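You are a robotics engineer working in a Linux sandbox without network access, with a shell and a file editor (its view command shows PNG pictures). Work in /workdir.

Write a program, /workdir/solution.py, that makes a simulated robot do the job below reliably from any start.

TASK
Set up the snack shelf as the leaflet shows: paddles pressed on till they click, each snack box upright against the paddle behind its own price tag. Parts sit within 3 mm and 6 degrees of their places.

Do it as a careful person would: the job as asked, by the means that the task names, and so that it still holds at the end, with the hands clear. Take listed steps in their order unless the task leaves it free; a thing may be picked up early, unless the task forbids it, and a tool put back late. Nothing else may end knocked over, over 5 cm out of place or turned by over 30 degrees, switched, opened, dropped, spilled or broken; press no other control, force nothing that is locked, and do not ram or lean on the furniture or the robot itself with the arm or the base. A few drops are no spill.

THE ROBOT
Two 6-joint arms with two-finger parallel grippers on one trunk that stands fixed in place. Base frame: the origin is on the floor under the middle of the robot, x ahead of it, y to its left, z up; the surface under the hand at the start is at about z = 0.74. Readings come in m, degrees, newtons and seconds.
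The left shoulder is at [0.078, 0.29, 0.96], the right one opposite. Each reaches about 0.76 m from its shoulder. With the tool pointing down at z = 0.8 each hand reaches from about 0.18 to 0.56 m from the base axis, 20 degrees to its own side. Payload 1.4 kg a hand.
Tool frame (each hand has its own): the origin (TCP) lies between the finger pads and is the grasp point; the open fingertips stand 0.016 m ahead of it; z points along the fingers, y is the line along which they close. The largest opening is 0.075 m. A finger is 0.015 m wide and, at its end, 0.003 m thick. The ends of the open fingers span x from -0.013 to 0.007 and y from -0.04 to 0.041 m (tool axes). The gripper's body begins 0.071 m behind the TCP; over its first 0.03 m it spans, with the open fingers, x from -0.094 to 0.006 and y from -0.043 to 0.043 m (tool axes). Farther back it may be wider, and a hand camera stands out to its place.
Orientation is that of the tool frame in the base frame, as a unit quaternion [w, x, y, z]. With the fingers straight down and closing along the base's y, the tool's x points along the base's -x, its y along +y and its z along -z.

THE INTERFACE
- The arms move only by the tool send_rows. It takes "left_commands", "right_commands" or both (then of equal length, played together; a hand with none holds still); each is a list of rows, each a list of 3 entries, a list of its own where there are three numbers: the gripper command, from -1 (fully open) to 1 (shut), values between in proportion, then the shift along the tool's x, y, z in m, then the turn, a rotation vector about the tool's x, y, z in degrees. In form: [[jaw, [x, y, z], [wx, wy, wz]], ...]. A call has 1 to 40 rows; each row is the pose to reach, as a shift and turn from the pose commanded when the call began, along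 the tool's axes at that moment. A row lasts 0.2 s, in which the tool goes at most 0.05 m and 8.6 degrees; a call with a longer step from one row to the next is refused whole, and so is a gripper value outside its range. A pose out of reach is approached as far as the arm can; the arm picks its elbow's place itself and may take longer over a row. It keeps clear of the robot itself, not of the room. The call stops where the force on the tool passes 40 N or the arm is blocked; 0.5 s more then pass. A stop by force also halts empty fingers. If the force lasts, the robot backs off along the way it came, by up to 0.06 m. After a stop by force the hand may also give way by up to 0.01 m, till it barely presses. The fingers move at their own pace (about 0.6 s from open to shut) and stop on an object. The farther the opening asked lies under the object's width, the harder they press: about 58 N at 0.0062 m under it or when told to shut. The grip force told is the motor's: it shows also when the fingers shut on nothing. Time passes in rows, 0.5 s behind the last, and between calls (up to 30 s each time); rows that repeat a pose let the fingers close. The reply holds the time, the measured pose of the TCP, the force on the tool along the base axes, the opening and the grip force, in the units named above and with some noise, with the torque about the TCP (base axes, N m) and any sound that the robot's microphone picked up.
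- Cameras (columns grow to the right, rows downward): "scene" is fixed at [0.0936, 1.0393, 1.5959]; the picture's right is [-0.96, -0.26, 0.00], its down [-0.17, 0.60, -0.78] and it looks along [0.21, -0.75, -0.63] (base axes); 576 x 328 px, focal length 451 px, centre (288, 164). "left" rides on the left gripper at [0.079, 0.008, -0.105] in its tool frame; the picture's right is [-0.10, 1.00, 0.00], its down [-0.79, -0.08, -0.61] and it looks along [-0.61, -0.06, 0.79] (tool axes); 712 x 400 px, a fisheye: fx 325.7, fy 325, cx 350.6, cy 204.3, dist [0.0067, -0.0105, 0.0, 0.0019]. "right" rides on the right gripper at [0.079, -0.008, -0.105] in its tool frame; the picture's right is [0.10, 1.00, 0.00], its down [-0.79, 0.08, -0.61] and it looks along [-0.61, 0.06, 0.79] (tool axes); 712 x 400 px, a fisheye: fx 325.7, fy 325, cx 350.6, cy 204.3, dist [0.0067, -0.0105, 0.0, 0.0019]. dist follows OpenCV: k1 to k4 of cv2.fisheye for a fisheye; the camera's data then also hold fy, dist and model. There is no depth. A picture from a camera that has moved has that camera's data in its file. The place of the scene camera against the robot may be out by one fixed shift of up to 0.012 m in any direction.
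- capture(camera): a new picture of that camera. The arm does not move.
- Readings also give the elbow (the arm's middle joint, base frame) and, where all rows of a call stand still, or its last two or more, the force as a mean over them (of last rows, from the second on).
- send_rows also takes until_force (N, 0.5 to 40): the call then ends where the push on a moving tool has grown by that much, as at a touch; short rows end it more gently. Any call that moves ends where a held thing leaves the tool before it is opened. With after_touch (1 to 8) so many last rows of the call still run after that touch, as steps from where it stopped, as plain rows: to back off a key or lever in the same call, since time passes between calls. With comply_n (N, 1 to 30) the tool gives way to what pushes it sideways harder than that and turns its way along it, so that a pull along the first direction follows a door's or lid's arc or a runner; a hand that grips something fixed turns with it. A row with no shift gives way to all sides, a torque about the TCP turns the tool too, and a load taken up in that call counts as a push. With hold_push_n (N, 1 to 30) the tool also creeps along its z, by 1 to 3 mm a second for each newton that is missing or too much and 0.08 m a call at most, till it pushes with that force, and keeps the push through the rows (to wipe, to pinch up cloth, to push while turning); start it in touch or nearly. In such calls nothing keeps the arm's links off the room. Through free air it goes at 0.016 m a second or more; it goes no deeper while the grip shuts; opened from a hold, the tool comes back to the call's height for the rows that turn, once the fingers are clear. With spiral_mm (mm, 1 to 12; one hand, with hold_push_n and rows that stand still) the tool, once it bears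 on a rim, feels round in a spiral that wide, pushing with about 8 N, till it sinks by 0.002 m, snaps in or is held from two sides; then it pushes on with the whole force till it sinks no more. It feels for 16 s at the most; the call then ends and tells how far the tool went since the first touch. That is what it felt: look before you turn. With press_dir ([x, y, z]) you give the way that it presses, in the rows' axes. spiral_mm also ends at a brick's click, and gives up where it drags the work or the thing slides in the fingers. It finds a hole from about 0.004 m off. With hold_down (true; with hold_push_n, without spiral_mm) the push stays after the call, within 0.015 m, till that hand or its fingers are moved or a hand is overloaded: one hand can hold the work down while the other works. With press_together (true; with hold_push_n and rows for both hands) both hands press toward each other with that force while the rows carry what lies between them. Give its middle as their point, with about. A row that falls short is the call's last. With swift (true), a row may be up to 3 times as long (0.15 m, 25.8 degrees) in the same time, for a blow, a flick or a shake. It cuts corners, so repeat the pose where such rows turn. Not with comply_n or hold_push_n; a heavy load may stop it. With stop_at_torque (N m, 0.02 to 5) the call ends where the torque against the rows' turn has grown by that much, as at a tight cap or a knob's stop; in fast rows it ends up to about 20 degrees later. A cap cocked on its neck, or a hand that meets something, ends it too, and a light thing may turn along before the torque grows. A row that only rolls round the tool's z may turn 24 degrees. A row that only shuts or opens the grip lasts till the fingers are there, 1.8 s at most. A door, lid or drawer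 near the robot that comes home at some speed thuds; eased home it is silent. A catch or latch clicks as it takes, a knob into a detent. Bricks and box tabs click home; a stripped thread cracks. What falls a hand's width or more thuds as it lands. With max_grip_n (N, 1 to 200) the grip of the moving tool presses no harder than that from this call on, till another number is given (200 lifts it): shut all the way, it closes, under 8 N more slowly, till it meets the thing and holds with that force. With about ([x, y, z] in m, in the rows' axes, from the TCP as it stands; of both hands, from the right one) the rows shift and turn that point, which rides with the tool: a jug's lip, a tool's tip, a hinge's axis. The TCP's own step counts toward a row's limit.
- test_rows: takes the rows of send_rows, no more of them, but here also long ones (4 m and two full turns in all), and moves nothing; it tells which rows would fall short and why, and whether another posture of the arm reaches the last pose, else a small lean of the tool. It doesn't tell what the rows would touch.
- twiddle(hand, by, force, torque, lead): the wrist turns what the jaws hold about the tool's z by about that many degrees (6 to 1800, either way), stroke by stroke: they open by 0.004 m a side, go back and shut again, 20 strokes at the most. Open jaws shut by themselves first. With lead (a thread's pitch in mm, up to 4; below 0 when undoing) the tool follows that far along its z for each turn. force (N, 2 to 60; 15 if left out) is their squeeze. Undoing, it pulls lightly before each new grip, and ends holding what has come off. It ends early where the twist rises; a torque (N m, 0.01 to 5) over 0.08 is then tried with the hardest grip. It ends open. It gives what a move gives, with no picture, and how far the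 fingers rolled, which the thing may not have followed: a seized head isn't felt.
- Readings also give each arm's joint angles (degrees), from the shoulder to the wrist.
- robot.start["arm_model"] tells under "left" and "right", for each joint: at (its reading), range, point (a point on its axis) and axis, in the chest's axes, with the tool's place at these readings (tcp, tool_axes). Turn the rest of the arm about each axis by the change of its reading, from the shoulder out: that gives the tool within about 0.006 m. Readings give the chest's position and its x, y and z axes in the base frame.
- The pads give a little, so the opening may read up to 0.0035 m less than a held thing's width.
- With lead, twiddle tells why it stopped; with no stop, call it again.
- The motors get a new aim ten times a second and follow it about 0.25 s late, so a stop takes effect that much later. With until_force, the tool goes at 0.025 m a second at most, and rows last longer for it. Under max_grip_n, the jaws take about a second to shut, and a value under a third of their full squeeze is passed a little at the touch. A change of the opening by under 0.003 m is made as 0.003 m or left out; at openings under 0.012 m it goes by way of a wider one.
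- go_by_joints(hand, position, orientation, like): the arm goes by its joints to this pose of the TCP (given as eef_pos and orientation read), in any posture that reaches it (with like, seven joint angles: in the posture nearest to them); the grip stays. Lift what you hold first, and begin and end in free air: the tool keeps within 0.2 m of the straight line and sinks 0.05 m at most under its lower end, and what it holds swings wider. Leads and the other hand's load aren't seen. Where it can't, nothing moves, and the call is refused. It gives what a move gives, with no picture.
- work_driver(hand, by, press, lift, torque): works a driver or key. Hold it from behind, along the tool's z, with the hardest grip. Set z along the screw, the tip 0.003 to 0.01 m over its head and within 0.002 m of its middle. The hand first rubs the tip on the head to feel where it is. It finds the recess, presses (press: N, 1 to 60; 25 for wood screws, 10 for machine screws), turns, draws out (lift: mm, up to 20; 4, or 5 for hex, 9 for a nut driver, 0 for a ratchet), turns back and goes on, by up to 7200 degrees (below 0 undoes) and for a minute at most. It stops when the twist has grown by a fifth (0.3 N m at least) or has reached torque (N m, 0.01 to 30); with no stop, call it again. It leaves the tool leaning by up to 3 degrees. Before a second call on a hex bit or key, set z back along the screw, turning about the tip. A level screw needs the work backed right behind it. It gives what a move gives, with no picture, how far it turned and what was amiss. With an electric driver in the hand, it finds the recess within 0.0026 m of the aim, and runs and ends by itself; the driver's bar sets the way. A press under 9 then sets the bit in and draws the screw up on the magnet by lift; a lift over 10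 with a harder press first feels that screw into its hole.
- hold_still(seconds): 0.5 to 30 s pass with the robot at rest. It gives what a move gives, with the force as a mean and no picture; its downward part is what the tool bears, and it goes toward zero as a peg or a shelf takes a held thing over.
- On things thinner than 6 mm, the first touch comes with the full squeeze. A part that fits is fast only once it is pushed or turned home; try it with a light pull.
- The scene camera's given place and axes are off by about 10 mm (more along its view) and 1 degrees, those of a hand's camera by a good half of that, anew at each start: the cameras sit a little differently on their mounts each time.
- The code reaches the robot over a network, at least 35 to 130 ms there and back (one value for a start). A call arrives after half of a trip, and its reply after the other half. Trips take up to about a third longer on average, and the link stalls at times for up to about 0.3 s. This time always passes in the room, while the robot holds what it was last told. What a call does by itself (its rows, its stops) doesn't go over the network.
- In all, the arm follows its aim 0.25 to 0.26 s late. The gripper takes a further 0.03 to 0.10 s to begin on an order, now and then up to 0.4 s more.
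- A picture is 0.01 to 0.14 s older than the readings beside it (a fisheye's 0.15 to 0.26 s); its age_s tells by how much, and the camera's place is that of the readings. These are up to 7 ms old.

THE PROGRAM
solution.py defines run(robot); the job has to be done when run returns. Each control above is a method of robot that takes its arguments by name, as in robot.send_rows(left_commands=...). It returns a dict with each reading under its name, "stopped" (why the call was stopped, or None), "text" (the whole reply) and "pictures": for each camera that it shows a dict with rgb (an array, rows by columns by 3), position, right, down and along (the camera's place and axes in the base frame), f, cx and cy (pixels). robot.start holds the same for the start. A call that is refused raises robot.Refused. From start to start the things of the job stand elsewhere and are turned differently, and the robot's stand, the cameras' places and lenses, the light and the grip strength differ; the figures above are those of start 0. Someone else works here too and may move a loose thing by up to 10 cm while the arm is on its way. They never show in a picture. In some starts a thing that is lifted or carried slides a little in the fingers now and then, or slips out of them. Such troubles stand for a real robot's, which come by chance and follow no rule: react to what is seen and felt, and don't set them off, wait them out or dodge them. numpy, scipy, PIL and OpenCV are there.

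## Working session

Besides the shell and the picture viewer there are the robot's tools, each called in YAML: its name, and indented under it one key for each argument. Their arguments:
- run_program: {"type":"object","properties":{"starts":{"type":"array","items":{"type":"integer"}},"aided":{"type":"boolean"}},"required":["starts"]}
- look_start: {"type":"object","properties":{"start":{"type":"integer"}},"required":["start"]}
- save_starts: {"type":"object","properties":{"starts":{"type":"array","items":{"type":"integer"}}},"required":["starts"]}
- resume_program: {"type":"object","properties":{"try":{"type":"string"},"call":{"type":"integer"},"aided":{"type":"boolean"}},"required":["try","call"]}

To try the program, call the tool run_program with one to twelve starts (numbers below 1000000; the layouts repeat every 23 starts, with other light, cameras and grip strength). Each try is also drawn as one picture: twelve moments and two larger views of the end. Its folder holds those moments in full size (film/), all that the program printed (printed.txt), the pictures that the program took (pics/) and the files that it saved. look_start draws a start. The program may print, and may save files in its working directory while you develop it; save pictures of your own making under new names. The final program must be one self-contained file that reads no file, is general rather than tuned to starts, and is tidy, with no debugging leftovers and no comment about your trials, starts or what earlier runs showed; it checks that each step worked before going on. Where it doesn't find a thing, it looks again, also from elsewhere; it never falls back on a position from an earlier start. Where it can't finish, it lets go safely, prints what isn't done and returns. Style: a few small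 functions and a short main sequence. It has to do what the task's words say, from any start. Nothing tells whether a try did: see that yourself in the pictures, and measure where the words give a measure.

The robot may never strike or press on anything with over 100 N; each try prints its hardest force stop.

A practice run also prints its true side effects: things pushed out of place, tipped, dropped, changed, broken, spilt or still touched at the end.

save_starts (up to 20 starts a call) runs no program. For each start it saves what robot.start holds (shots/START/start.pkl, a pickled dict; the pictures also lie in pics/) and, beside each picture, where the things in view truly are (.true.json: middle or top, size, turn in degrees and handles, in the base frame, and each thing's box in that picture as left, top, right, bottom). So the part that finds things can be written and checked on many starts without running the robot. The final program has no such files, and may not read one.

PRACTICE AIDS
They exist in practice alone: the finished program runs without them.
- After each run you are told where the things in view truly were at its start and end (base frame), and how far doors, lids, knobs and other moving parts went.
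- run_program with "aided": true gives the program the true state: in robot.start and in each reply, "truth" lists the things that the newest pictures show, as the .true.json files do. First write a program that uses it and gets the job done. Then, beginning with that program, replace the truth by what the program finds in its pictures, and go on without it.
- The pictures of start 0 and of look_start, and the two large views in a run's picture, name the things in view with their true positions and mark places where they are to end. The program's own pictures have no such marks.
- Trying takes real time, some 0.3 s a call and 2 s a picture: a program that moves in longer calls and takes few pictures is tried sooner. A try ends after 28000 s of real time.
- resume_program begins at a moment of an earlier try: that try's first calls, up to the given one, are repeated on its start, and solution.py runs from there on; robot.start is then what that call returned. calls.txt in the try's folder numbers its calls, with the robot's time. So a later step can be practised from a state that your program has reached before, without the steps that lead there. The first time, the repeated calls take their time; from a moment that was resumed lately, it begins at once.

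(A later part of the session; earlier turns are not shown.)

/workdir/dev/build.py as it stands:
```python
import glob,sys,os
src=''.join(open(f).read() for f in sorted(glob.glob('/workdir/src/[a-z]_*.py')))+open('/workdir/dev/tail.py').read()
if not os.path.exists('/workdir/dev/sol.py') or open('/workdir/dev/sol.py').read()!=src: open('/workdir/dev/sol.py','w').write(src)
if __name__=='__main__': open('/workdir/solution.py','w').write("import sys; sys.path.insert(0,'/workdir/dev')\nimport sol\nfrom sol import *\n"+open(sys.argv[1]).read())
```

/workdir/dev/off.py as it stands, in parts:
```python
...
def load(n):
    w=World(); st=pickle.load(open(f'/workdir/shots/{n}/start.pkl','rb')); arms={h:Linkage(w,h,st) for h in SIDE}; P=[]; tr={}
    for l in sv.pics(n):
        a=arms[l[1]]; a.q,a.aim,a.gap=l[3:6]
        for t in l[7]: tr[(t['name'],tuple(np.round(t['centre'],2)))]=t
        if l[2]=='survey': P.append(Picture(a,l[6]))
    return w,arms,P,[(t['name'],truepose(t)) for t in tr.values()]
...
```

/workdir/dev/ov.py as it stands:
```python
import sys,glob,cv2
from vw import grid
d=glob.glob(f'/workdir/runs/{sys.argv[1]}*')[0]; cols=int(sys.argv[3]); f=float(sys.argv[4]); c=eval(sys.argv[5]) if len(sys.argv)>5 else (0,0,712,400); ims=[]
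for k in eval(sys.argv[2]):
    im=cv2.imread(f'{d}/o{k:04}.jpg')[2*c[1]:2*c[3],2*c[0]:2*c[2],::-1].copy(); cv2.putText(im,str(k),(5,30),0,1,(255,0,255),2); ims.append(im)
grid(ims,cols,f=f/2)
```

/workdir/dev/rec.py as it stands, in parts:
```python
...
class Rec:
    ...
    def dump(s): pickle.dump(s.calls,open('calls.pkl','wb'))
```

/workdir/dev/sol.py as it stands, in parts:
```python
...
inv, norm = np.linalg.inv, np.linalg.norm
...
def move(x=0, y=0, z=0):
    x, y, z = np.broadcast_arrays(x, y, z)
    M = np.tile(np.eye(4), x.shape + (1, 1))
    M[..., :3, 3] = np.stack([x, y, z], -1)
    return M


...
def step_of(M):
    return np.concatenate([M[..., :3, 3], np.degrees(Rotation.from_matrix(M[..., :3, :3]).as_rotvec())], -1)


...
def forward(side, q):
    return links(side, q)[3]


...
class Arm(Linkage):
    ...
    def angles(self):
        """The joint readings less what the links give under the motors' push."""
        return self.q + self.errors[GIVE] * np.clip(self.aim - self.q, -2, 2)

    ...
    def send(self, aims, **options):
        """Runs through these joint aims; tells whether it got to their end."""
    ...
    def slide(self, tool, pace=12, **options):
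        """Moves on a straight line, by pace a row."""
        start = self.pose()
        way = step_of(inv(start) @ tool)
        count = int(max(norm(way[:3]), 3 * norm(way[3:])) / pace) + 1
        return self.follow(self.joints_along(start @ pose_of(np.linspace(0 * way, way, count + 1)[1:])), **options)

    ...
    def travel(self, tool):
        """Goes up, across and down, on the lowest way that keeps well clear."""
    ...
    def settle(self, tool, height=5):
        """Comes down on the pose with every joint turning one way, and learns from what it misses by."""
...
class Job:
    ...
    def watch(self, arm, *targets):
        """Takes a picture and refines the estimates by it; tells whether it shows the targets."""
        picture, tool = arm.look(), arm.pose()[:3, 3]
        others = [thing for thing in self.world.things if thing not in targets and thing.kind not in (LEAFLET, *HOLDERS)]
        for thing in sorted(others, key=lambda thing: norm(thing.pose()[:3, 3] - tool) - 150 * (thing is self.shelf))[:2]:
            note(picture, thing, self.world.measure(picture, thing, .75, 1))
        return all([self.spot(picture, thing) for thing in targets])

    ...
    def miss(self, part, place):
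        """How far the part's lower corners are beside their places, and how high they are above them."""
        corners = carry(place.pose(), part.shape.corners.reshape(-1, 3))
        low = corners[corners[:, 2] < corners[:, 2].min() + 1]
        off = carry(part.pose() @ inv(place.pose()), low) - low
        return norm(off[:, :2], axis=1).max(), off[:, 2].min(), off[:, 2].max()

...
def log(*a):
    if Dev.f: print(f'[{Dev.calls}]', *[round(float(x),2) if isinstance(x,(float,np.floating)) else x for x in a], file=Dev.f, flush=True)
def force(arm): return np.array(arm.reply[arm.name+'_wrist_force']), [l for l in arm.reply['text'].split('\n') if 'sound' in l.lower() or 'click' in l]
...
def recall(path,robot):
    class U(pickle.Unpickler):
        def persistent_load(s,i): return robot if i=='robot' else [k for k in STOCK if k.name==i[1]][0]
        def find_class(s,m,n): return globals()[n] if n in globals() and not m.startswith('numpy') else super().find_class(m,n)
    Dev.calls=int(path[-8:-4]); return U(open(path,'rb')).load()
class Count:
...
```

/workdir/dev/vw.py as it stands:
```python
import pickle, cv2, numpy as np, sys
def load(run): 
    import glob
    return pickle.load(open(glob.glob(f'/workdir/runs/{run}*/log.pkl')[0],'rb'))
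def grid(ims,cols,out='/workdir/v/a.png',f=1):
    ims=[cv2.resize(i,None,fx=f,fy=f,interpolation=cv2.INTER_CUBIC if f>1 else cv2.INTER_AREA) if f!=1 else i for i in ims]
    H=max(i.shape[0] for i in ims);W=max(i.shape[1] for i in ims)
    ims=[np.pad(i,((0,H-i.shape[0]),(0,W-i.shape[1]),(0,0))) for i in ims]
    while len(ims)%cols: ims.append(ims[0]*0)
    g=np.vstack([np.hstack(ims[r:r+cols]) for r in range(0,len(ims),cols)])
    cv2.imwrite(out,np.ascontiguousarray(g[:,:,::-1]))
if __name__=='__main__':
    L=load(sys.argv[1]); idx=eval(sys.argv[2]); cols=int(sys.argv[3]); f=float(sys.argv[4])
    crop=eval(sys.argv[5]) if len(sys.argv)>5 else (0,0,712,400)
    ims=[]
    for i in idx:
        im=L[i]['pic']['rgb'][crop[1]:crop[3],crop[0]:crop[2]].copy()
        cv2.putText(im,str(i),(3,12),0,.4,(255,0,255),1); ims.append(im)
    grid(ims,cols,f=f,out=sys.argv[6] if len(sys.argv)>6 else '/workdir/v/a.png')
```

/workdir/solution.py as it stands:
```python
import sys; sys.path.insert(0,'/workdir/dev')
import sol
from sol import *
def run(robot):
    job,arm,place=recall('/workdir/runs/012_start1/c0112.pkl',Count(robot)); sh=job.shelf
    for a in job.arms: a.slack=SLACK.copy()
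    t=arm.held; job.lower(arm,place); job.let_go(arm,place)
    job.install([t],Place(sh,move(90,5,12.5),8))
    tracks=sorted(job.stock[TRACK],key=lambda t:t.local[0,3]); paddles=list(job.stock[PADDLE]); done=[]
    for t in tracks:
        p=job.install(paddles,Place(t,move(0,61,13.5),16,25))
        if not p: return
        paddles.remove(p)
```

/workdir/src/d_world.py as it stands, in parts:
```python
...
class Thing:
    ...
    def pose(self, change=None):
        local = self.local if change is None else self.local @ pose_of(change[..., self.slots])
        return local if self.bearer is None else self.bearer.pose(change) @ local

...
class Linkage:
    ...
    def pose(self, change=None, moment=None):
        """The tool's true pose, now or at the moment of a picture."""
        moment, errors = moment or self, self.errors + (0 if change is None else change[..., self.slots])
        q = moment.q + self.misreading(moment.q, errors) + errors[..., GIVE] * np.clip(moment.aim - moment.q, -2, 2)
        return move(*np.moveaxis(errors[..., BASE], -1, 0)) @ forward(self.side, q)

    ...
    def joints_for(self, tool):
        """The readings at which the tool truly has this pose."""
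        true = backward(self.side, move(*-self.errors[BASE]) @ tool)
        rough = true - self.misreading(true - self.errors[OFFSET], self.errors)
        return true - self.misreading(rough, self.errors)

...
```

```bash
cd /workdir; cat > lg <<'E'
#!/bin/bash
# lg RUN [from] [to] [exclude]
d=$(ls -d /workdir/runs/$1* | head -1)
awk -v a=${2:-0} -v b=${3:-99999} '{n=substr($1,2)+0; if(n>=a&&n<=b) print}' $d/log.txt | grep -v '^\[[0-9]*\]     [a-z]* *[a-z]* *\[' | grep -Ev "${4:-CHECKP}" | sed 's/array(//g; s/, \[\])//; s/  */ /g' | cut -c1-200
E
chmod +x lg; ./lg 013 0 9999 "CHECKP|settle"
```

```text
[114] fit shelf 0.00 n0 s0.0
[114] fit divider 0.00 n0 s0.0
[114] fit track 0.87 n308 s0.4
[116] fit shelf 0.00 n0 s0.0
[116] fit divider 0.00 n0 s0.0
[116] fit track 0.83 n308 s0.2
[116] above [-2.2 0.2 2.1 -0.4 0.3 0. ] [2.3 1.5 2.8]
[117] text left hand out of reach, approached as far as the arm can: row 4 (row 4: the arm would meet the robot's body; short by 0.004 m and 0.0 degrees)
[117] plunge [-2.2 1.3 1.8 -0.1 0.2 0.1] [2.7 1.6 2.1] ([ 1.1, -0.2, 5.8])
[118] fit shelf 0.00 n0 s0.0
[118] fit divider 0.00 n0 s0.0
[118] fit track 0.81 n308 s0.2
[118] seen [-2.2 1.3 1.8 -0.2 0.2 0.1] [2.7 1.5 2.1]
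[119] home 2 [ 1.8 1.1 3.7 -0.1 -0.3 0.3] ([-3.7, 6.5, 1.9])
[120] fit shelf 0.00 n0 s0.0
[120] fit divider 0.00 n0 s0.0
[120] fit track 0.82 n308 s0.1
[120] seen [ 1.8 1.1 3.7 -0.1 -0.3 0.3] [2.5 3.4 3.9]
[124] fit shelf 0.00 n0 s0.0
[124] fit divider 1.00 n15 s0.9
[124] fit track 0.90 n335 s2.1
[124] released [ 0.4 1.8 0. -0. 0. 0.6] True
[124] PLAN track 8.3 right 42 to [524.9 -32.1 12.7]
[127] fit shelf 0.95 n295 s1.1
[127] fit divider 0.96 n60 s1.4
[127] fit track 0.20 n327 s1.7
[127] PLAN paddle 7.6 right 54 to [583. 149.3 26.3]
[130] fit paddle 0.00 n0 s0.0
[130] fit paddle 0.00 n0 s0.0
[130] fit paddle 1.00 n51 s2.6
[132] fit paddle 0.00 n0 s0.0
[132] fit paddle 0.00 n0 s0.0
[132] fit paddle 1.00 n73 s1.1
[132] hover miss [-3.4 0.3 -0.7 -0.3 -0.1 -0.1]
[134] grip [-1.4 -1.8 0.3 -0.1 -0.2 -0.4] 53.1 51.2
[136] fit paddle 0.00 n0 s0.0
[136] fit paddle 0.00 n0 s0.0
[136] fit paddle 0.76 n78 s1.0
[138] fit shelf 0.53 n199 s8.3
[138] fit track 0.40 n12 s0.9
[138] fit paddle 0.77 n78 s0.5
[138] fit track 0.36 n21 s1.5
[140] fit shelf 0.89 n198 s2.5
[140] fit track 0.77 n112 s0.6
[140] fit paddle 0.85 n78 s0.2
[140] fit track 0.67 n72 s0.5
[140] above [ 2.7 0.9 17. 0. -0.1 -0.4] [ 3. 17. 17.1]
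[141] above [ 0.5 -0.1 16.6 -0.3 0. 0.3] [ 0.7 16.5 16.7]
[142] plunge [-1.6 -0.2 16.2 0.2 0.6 -0.3] [ 1.6 15.9 16.5] ([-4.7, -4.9, 2.9])
[143] fit shelf 0.89 n195 s1.1
[143] fit track 0.82 n121 s1.1
[143] fit paddle 0.79 n78 s0.2
[143] fit track 0.70 n75 s0.4
[143] seen [-1.1 -0.1 16.2 0.1 0.6 -0.2] [ 1.1 15.9 16.4]
[144] above [-0.1 -1. 17. -0.1 -0.2 0.3] [ 1.1 16.9 17.2]
[145] above [ 1.7 -0.7 16.3 -0.2 -0.5 -0.1] [ 1.8 16.1 16.6]
[146] above [ 0.5 -1.2 16.6 -0.1 -0.2 0. ] [ 1.3 16.6 16.8]
[147] above [ 0.2 0.4 17.4 0.1 0.1 0.2] [ 0.6 17.4 17.5]
[148] plunge [-1.4 1.1 17.6 0.3 0.7 -0.1] [ 1.8 17.2 17.8] ([-0.9, -3.9, 2.4])
[149] fit shelf 0.83 n192 s0.9
[149] fit track 0.81 n116 s0.2
[149] fit paddle 0.85 n78 s0.2
[149] fit track 0.71 n62 s0.4
[149] seen [-3.3 0.7 18.1 0.4 0.8 1. ] [ 3.7 17.6 18.4]
[150] above [-1.1 -0.3 17.1 -0.1 0.2 -0.1] [ 1.1 17.1 17.3]
[151] above [-0.4 -1.2 15.3 -0.2 0.1 -0. ] [ 1.1 15.3 15.4]
[152] above [-0.4 -1. 12. -0.4 0.4 0.3] [ 1.1 11.8 12.3]
[153] above [-0.7 -0.7 17.3 -0. 0. -0.1] [ 1. 17.3 17.4]
[154] plunge [-0. 0.4 16.2 -0.3 0.2 0.1] [ 0.6 16.1 16.4] ([-4.3, -3.5, 2.9])
[155] fit shelf 0.91 n200 s1.4
[155] fit track 0.82 n125 s0.6
[155] fit paddle 0.86 n78 s0.1
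[155] fit track 0.72 n81 s0.4
[155] seen [ 0.6 0.5 15. -0.5 -0. 0.3] [ 1. 14.8 15.1]
[157] fit shelf 0.89 n200 s1.5
[157] fit track 0.80 n122 s0.4
[157] fit paddle 0.83 n78 s0.1
[157] fit track 0.73 n81 s0.6
[157] above [ 0.6 -0.3 15.3 -0.1 -0. -0.2] [ 0.7 15.2 15.3]
[158] plunge [ 0.5 -0.6 15.4 0.1 -0.3 -0. ] [ 0.8 15.3 15.6] ([-0.9, -1.7, 2.2])
[159] fit shelf 0.90 n201 s1.9
[159] fit track 0.83 n120 s0.4
[159] fit paddle 0.85 n78 s0.1
[159] fit track 0.77 n81 s0.7
[159] seen [-0. -0.6 15.3 -0. -0.3 0. ] [ 0.6 15.2 15.4]
[160] above [ 0.5 -0.8 15.9 -0.2 -0.3 0.1] [ 0.9 15.8 16.1]
[161] plunge [ 1.1 -0.9 16. -0.1 -0.3 -0.1] [ 1.5 15.9 16.2] ([2.2, 2.8, 2.3])
[162] fit shelf 0.88 n202 s0.7
[162] fit track 0.80 n117 s0.4
[162] fit paddle 0.83 n78 s0.2
[162] fit track 0.70 n79 s0.7
[162] seen [ 1.1 -0.7 16.2 0. -0.3 -0.2] [ 1.4 16. 16.3]
[163] above [ 0.7 -0.4 15.1 -0.2 -0.2 0.3] [ 0.9 15. 15.2]
[164] plunge [-0. -0.5 15.4 0. 0. -0.2] [ 0.5 15.4 15.4] ([-3.9, -6.8, 1.1])
[165] fit shelf 0.89 n200 s1.6
[165] fit track 0.81 n121 s0.9
[165] fit paddle 0.81 n78 s0.1
[165] fit track 0.74 n81 s0.5
[165] seen [ 0.7 -0.2 15.5 0. -0. -0.3] [ 0.8 15.5 15.6]
```

```bash
cd /workdir/dev; python3 ov.py 013 "[132,138,140,165]" 2 1.6 "(130,0,600,300)"
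```

```text
(no output)
```

View /workdir/v/a.png

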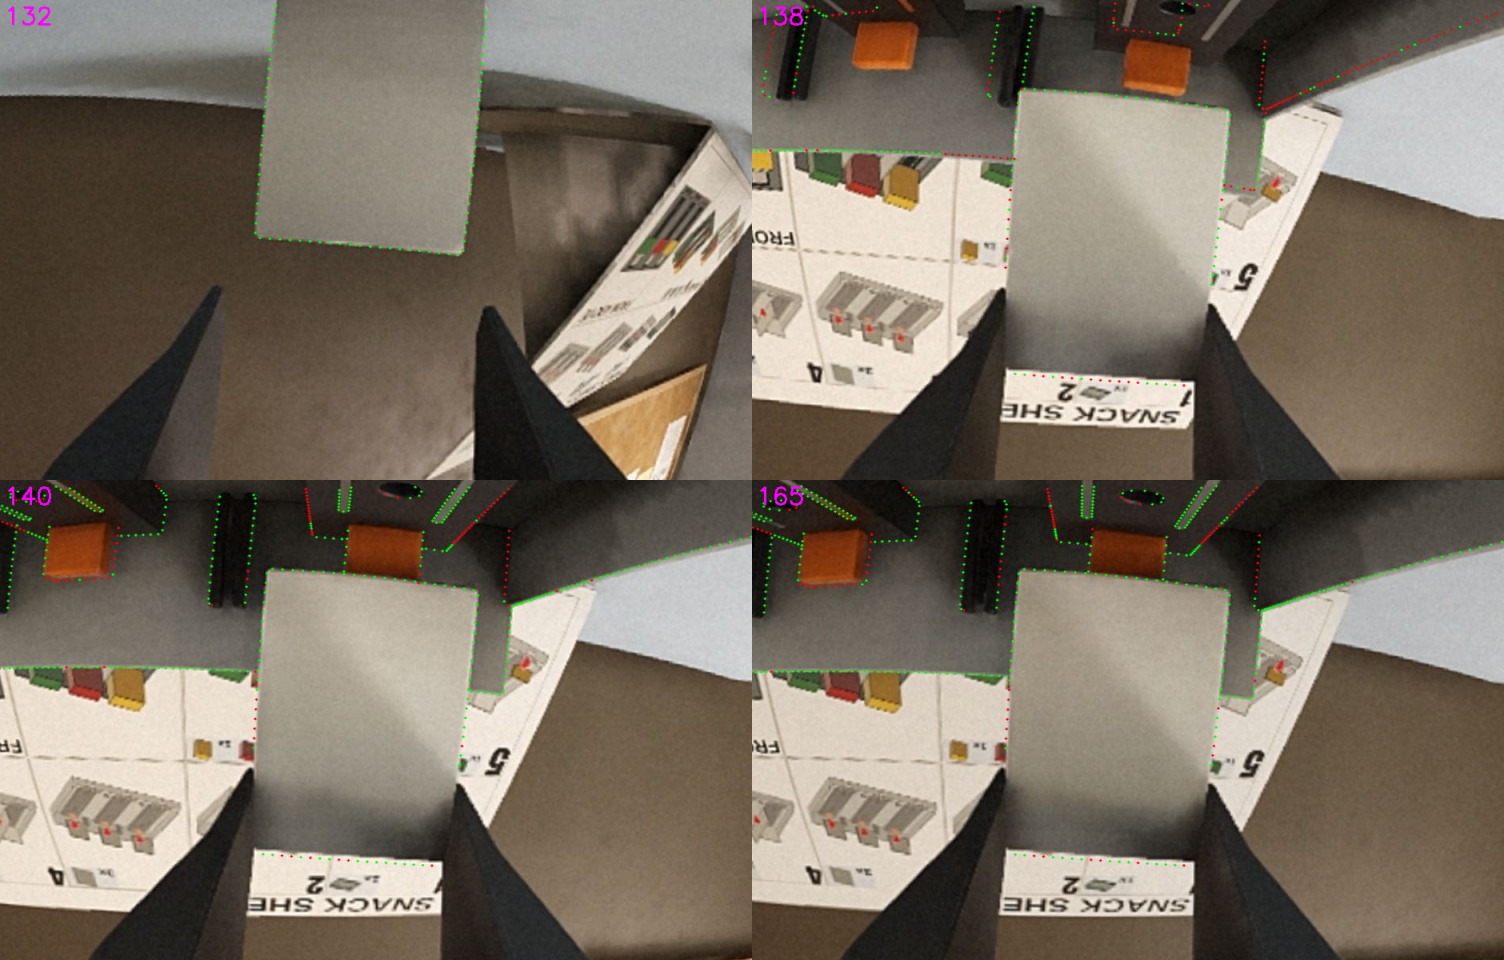

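```bash
cd /workdir; ls runs/013_start1/*.pkl; sed -n '1,2p;135,137p' runs/013_start1/calls.txt; cat > dev/x3.py <<'E'
def run(robot):
    job,arm,place=recall('/workdir/runs/013_start1/c0136.pkl',Count(robot)); sh=job.shelf; part=arm.held
    tool = lambda height: move(z=height) @ place.pose() @ inv(part.local)
    arm.travel(tool(46)); job.watch(arm,part,place.bearer); arm.slide(tool(30)); job.watch(arm,part,place.bearer)
    for k in range(5):
        arm.settle(tool(22),8); log('above', step_of(inv(place.pose()) @ part.pose()))
        if k==0: job.watch(arm,part,place.bearer)
        elif job.miss(part,place)[0]<1: break
    q0=arm.angles(); lead=arm.aim-q0; R=[]
    for h in (16,12,8,4,0,-5,-10,-20,-30,-45,-60):
        aim=arm.joints_for(tool(h))+lead; ok=arm.send([(aim+arm.aim)/2,aim,aim,aim])
        log(h,step_of(inv(place.pose()) @ part.pose()),arm.aim-arm.q,force(arm),np.array(arm.reply['right_torque'])); R.append((arm.q,arm.aim,arm.reply['right_wrist_force'],arm.reply['right_torque']))
        if h in(0,-30,-60): job.watch(arm,part,place.bearer); log('  seen',step_of(inv(place.pose()) @ part.pose()))
        if not ok: break
    pickle.dump(R,open('R.pkl','wb'))
E
cd dev; python3 build.py x3.py
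```

```text
runs/013_start1/c0136.pkl
runs/013_start1/obs.pkl
1 0.8 s go_by_joints
2 3.0 s send_rows
135 224.3 s send_rows
136 224.4 s capture
137 231.5 s send_rows
```

resume_program:
  try: "013_start1"
  call: 136

```text
start 1: the program ran to its end; ended at 256 s after 21 calls; force stops 0; side effects: snack paddle1 is still touched; picture: runs/014_start1/film.png
truly, at the start (base frame, m): spare snack shelf middle [0.52, 0.057, 0.775], turned -89.0 degrees; lane divider middle [0.485, -0.143, 0.775], turned -76.0 degrees; lane divider middle [0.495, -0.186, 0.775], turned -76.0 degrees; pusher track middle [0.312, 0.31, 0.755], turned 159.0 degrees; yellow price tag middle [0.401, -0.265, 0.761], turned -74.0 degrees; yellow oat bites box middle [0.447, 0.505, 0.787], turned -98.0 degrees; pusher track middle [0.54, 0.285, 0.755], turned -105.0 degrees; red price tag middle [0.332, -0.285, 0.761], turned -74.0 degrees; red raisins box middle [0.554, 0.52, 0.787], turned 153.0 degrees; pusher track middle [0.597, 0.404, 0.755], turned -104.0 degrees; green price tag middle [0.366, -0.275, 0.761], turned -74.0 degrees; green apple chips box middle [0.331, -0.382, 0.787], turned -155.0 degrees; pusher paddle middle [0.67, -0.322, 0.777], turned -59.0 degrees; pusher paddle middle [0.467, -0.309, 0.777], turned -102.0 degrees; pusher paddle middle [0.533, -0.304, 0.777], turned -85.0 degrees; tag block middle [0.366, -0.275, 0.747], turned -74.0 degrees
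truly, at the end (base frame, m): spare snack shelf middle [0.52, 0.057, 0.775], turned -89.0 degrees; lane divider middle [0.485, -0.143, 0.775], turned -76.0 degrees; lane divider middle [0.495, -0.186, 0.775], turned -76.0 degrees; pusher track middle [0.295, 0.061, 0.755], turned -60.0 degrees; yellow oat bites box middle [0.447, 0.505, 0.787], turned -98.0 degrees; pusher track middle [0.524, 0.147, 0.767], turned -89.0 degrees; red raisins box middle [0.554, 0.52, 0.787], turned 153.0 degrees; pusher track middle [0.525, 0.057, 0.767], turned -89.0 degrees; green apple chips box middle [0.331, -0.382, 0.787], turned -155.0 degrees; pusher paddle middle [0.585, 0.149, 0.805], turned -92.0 degrees; pusher paddle middle [0.467, -0.309, 0.777], turned -102.0 degrees; pusher paddle middle [0.533, -0.304, 0.777], turned -85.0 degrees; snack shelf leaflet middle [0.763, 0.053, 0.873], turned -98.0 degrees; divider rack middle [0.49, -0.164, 0.75], turned 14.0 degrees
```

```bash
cd /workdir; ./lg 014 0 9999 "CHECKP| fit"
```

```text
[141] settle [ 1.5 -0.8 7.6 -2.2 -1.6 -1.7] [ 5.5 13.7 7.5 -11.9 12.8 10.4]
[141] above [-0.2 -3. 18.1 -0.4 -0.4 0.4]
[143] settle [-0. 1.3 3.6 -3.3 -0.8 -0.3] [ 5.5 13. 5.7 -10.3 13.2 10.6]
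[143] above [ 0. -0.9 19. -0.1 -0.1 0.1]
[144] 16 [-1. -1. 18.5 -0.1 0.4 -0.2] [ 0.3 1.5 0.4 -1.3 1. 0.4] ([-4.5, -6.3, 1.8]) [-0.1 0.1 0.1]
[145] 12 [-0.5 -1.9 14.6 -0.3 0.2 -0.2] [ 0.3 1.5 0.5 -1.8 1.1 0.4] ([-2.7, -4.2, 2.1]) [-0.1 0.1 0.1]
[146] 8 [-0.3 -2.1 7.9 -0.4 0. -0.2] [ 0.3 1.1 0.8 -1.9 1. 0.4] ([-2.4, -3.8, 2.6]) [-0.1 0.1 0.1]
[147] 4 [-1.8 -1.3 9.5 -0.1 0.4 -0.2] [ 0.3 1.6 0.7 -1.9 1. 0.4] ([-1.2, -1.7, 2.6]) [-0.1 0.1 0.1]
[148] 0 [-2. -0.5 6.8 0.1 0.5 -0.3] [ 0.3 1.6 0.8 -1.7 0.9 0.4] ([-1.1, -1.6, 3.3]) [-0.1 0.1 0.1]
[149] seen [-0.7 0.7 5.8 0. 0.3 -0.6]
[150] -5 [-0.6 0.6 2.3 0.8 0.4 -1.2] [ 0.2 1.2 1.2 -1.6 -0.1 0.3] ([2.5, 4.4, 3.5]) [-0.1 0.1 0.1]
[151] -10 [-0.3 0.8 2.4 1. 0.4 -1.4] [ 0.1 1.8 1. -1.9 -0.3 0.3] ([2. , 3.5, 3.9]) [-0.1 0.2 0. ]
[152] -20 [ 0.4 1.1 2.1 1.4 0.1 -1.7] [ 0.1 2.8 0.9 -2.5 -0.8 0.5] ([-1.3, -0.9, 6.7]) [-0.1 0.3 0. ]
[153] -30 [ 0.7 1.1 1.7 2.5 -0.5 -2.4] [-0.2 3.5 0.8 -2.4 -2.1 1. ] ([-6.5, -5.6, 8.1]) [-0.1 0.4 0. ]
[154] seen [-0.7 1.3 2.3 2.5 -0.3 -2.2]
[155] -45 [-2. 2.6 1.5 4. -0.9 -2.5] [-0.5 4.7 0.5 -1.6 -3.4 1.9] ([-14.7, -12.9, 12.1]) [-0.1 0.6 0.2]
[156] -60 [-3.6 4. 1.6 5.5 -1.3 -3.2] [-0.9 5.7 0.6 -1.3 -5.2 3. ] ([-15.1, -12.5, 15.3]) [-0.1 0.5 0.4]
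[157] seen [ 9.7 6.2 2. 5.9 -1.4 -3.5]
```

```bash
cd /workdir/dev; cat > k1.py <<'E'
from off import *
np.set_printoptions(precision=2)
R=pickle.load(open('../runs/014_start1/R.pkl','rb')); X=[];Y=[]
for q,aim,F,T in R:
    M=forward(-1,q); A=forward(-1,q+np.eye(6)*.01); J=np.c_[(A[:,:3,3]-M[:3,3])/1000,np.radians(step_of(A@inv(M))[:,3:])]/np.radians(.01)
    tau=-J@np.r_[F,T]; print(aim-q,tau,np.array(T)); X.append(np.radians(aim-q)); Y.append(tau)
X,Y=np.array(X),np.array(Y)
print([np.polyfit(X[5:,i],Y[5:,i],1).round(2).tolist() for i in range(6)])
E
python3 k1.py
```

```text
[ 0.34  1.48  0.37 -1.32  1.05  0.36] [ 1.04  0.18 -0.82 -1.   -0.72  0.4 ] [-0.07  0.09  0.14]
[ 0.31  1.52  0.51 -1.81  1.06  0.37] [ 0.8   0.62 -0.26 -0.6  -0.54  0.35] [-0.13  0.1   0.12]
[ 0.31  1.13  0.78 -1.89  1.02  0.36] [ 0.72  0.99  0.03 -0.44 -0.51  0.32] [-0.11  0.09  0.13]
[ 0.28  1.6   0.74 -1.85  1.02  0.35] [ 0.22  1.23  0.43 -0.13 -0.26  0.25] [-0.14  0.15  0.1 ]
[ 0.29  1.63  0.82 -1.75  0.94  0.38] [ 0.24  1.72  0.75  0.01 -0.3   0.21] [-0.11  0.15  0.08]
[ 0.18  1.24  1.21 -1.57 -0.12  0.26] [-1.16  2.73  2.14  1.04  0.41 -0.05] [-0.13  0.15  0.05]
[ 0.14  1.83  1.05 -1.89 -0.31  0.26] [-0.88  2.87  2.13  0.97  0.26 -0.07] [-0.08  0.18  0.  ]
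[ 0.06  2.81  0.94 -2.49 -0.81  0.46] [-0.14  3.87  2.06  0.48 -0.37  0.14] [-0.09  0.33  0.01]
[-0.23  3.54  0.82 -2.41 -2.13  0.96] [-0.1   3.82  1.23 -0.34 -0.93  0.36] [-0.08  0.41  0.03]
[-0.53  4.72  0.49 -1.58 -3.43  1.95] [-0.28  4.88  0.68 -1.28 -1.8   0.76] [-0.05  0.61  0.23]
[-0.87  5.68  0.6  -1.27 -5.17  2.98] [-0.79  6.99  2.07 -0.69 -1.95  0.85] [-0.1   0.52  0.36]
[[-11.58, -0.6], [50.44, 1.29], [87.4, 0.42], [-28.37, -0.9], [27.77, 0.24], [19.97, -0.07]]
```

```bash
cd /workdir; wc -l src/*.py dev/*.py; ls runs | tail -20
```

```text
   130 src/a_geo.py
   174 src/b_shape.py
   182 src/c_see.py
   198 src/d_world.py
    97 src/e_find.py
   156 src/f_arm.py
    97 src/g_plan.py
   183 src/h_job.py
    34 dev/ba0.py
     4 dev/build.py
    27 dev/c1.py
    18 dev/c2.py
     5 dev/c3.py
     9 dev/c4.py
    19 dev/cam.py
    38 dev/dims.py
    14 dev/f1.py
    10 dev/f2.py
     7 dev/f3.py
     6 dev/f4.py
     8 dev/f5.py
    12 dev/f6.py
     9 dev/f7.py
    17 dev/f8.py
     6 dev/f9.py
    39 dev/fing.py
    69 dev/fit.py
    22 dev/g1.py
     8 dev/k1.py
    10 dev/kerr.py
    49 dev/kin.py
    38 dev/mdl.py
    38 dev/mot.py
    58 dev/off.py
     6 dev/ov.py
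    74 dev/p1.py
    11 dev/rec.py
   140 dev/shp.py
  1263 dev/sol.py
    10 dev/sv.py
    14 dev/t1.py
    17 dev/t10.py
    14 dev/t11.py
    37 dev/t12.py
    16 dev/t2.py
     9 dev/t3.py
    24 dev/t4.py
    14 dev/t5.py
     8 dev/t6.py
    28 dev/t7.py
    15 dev/t8.py
     9 dev/t9.py
    46 dev/tail.py
    24 dev/u1.py
    19 dev/u2.py
     9 dev/u3.py
    19 dev/v1.py
    19 dev/vw.py
     8 dev/x1.py
    10 dev/x2.py
    15 dev/x3.py
  3669 total
009_start4
009_start5
009_start7
009_start9
010_start0
010_start1
010_start10
010_start11
010_start12
010_start13
010_start2
010_start3
010_start6
010_start7
010_start8
010_start9
011_start1
012_start1
013_start1
014_start1
```

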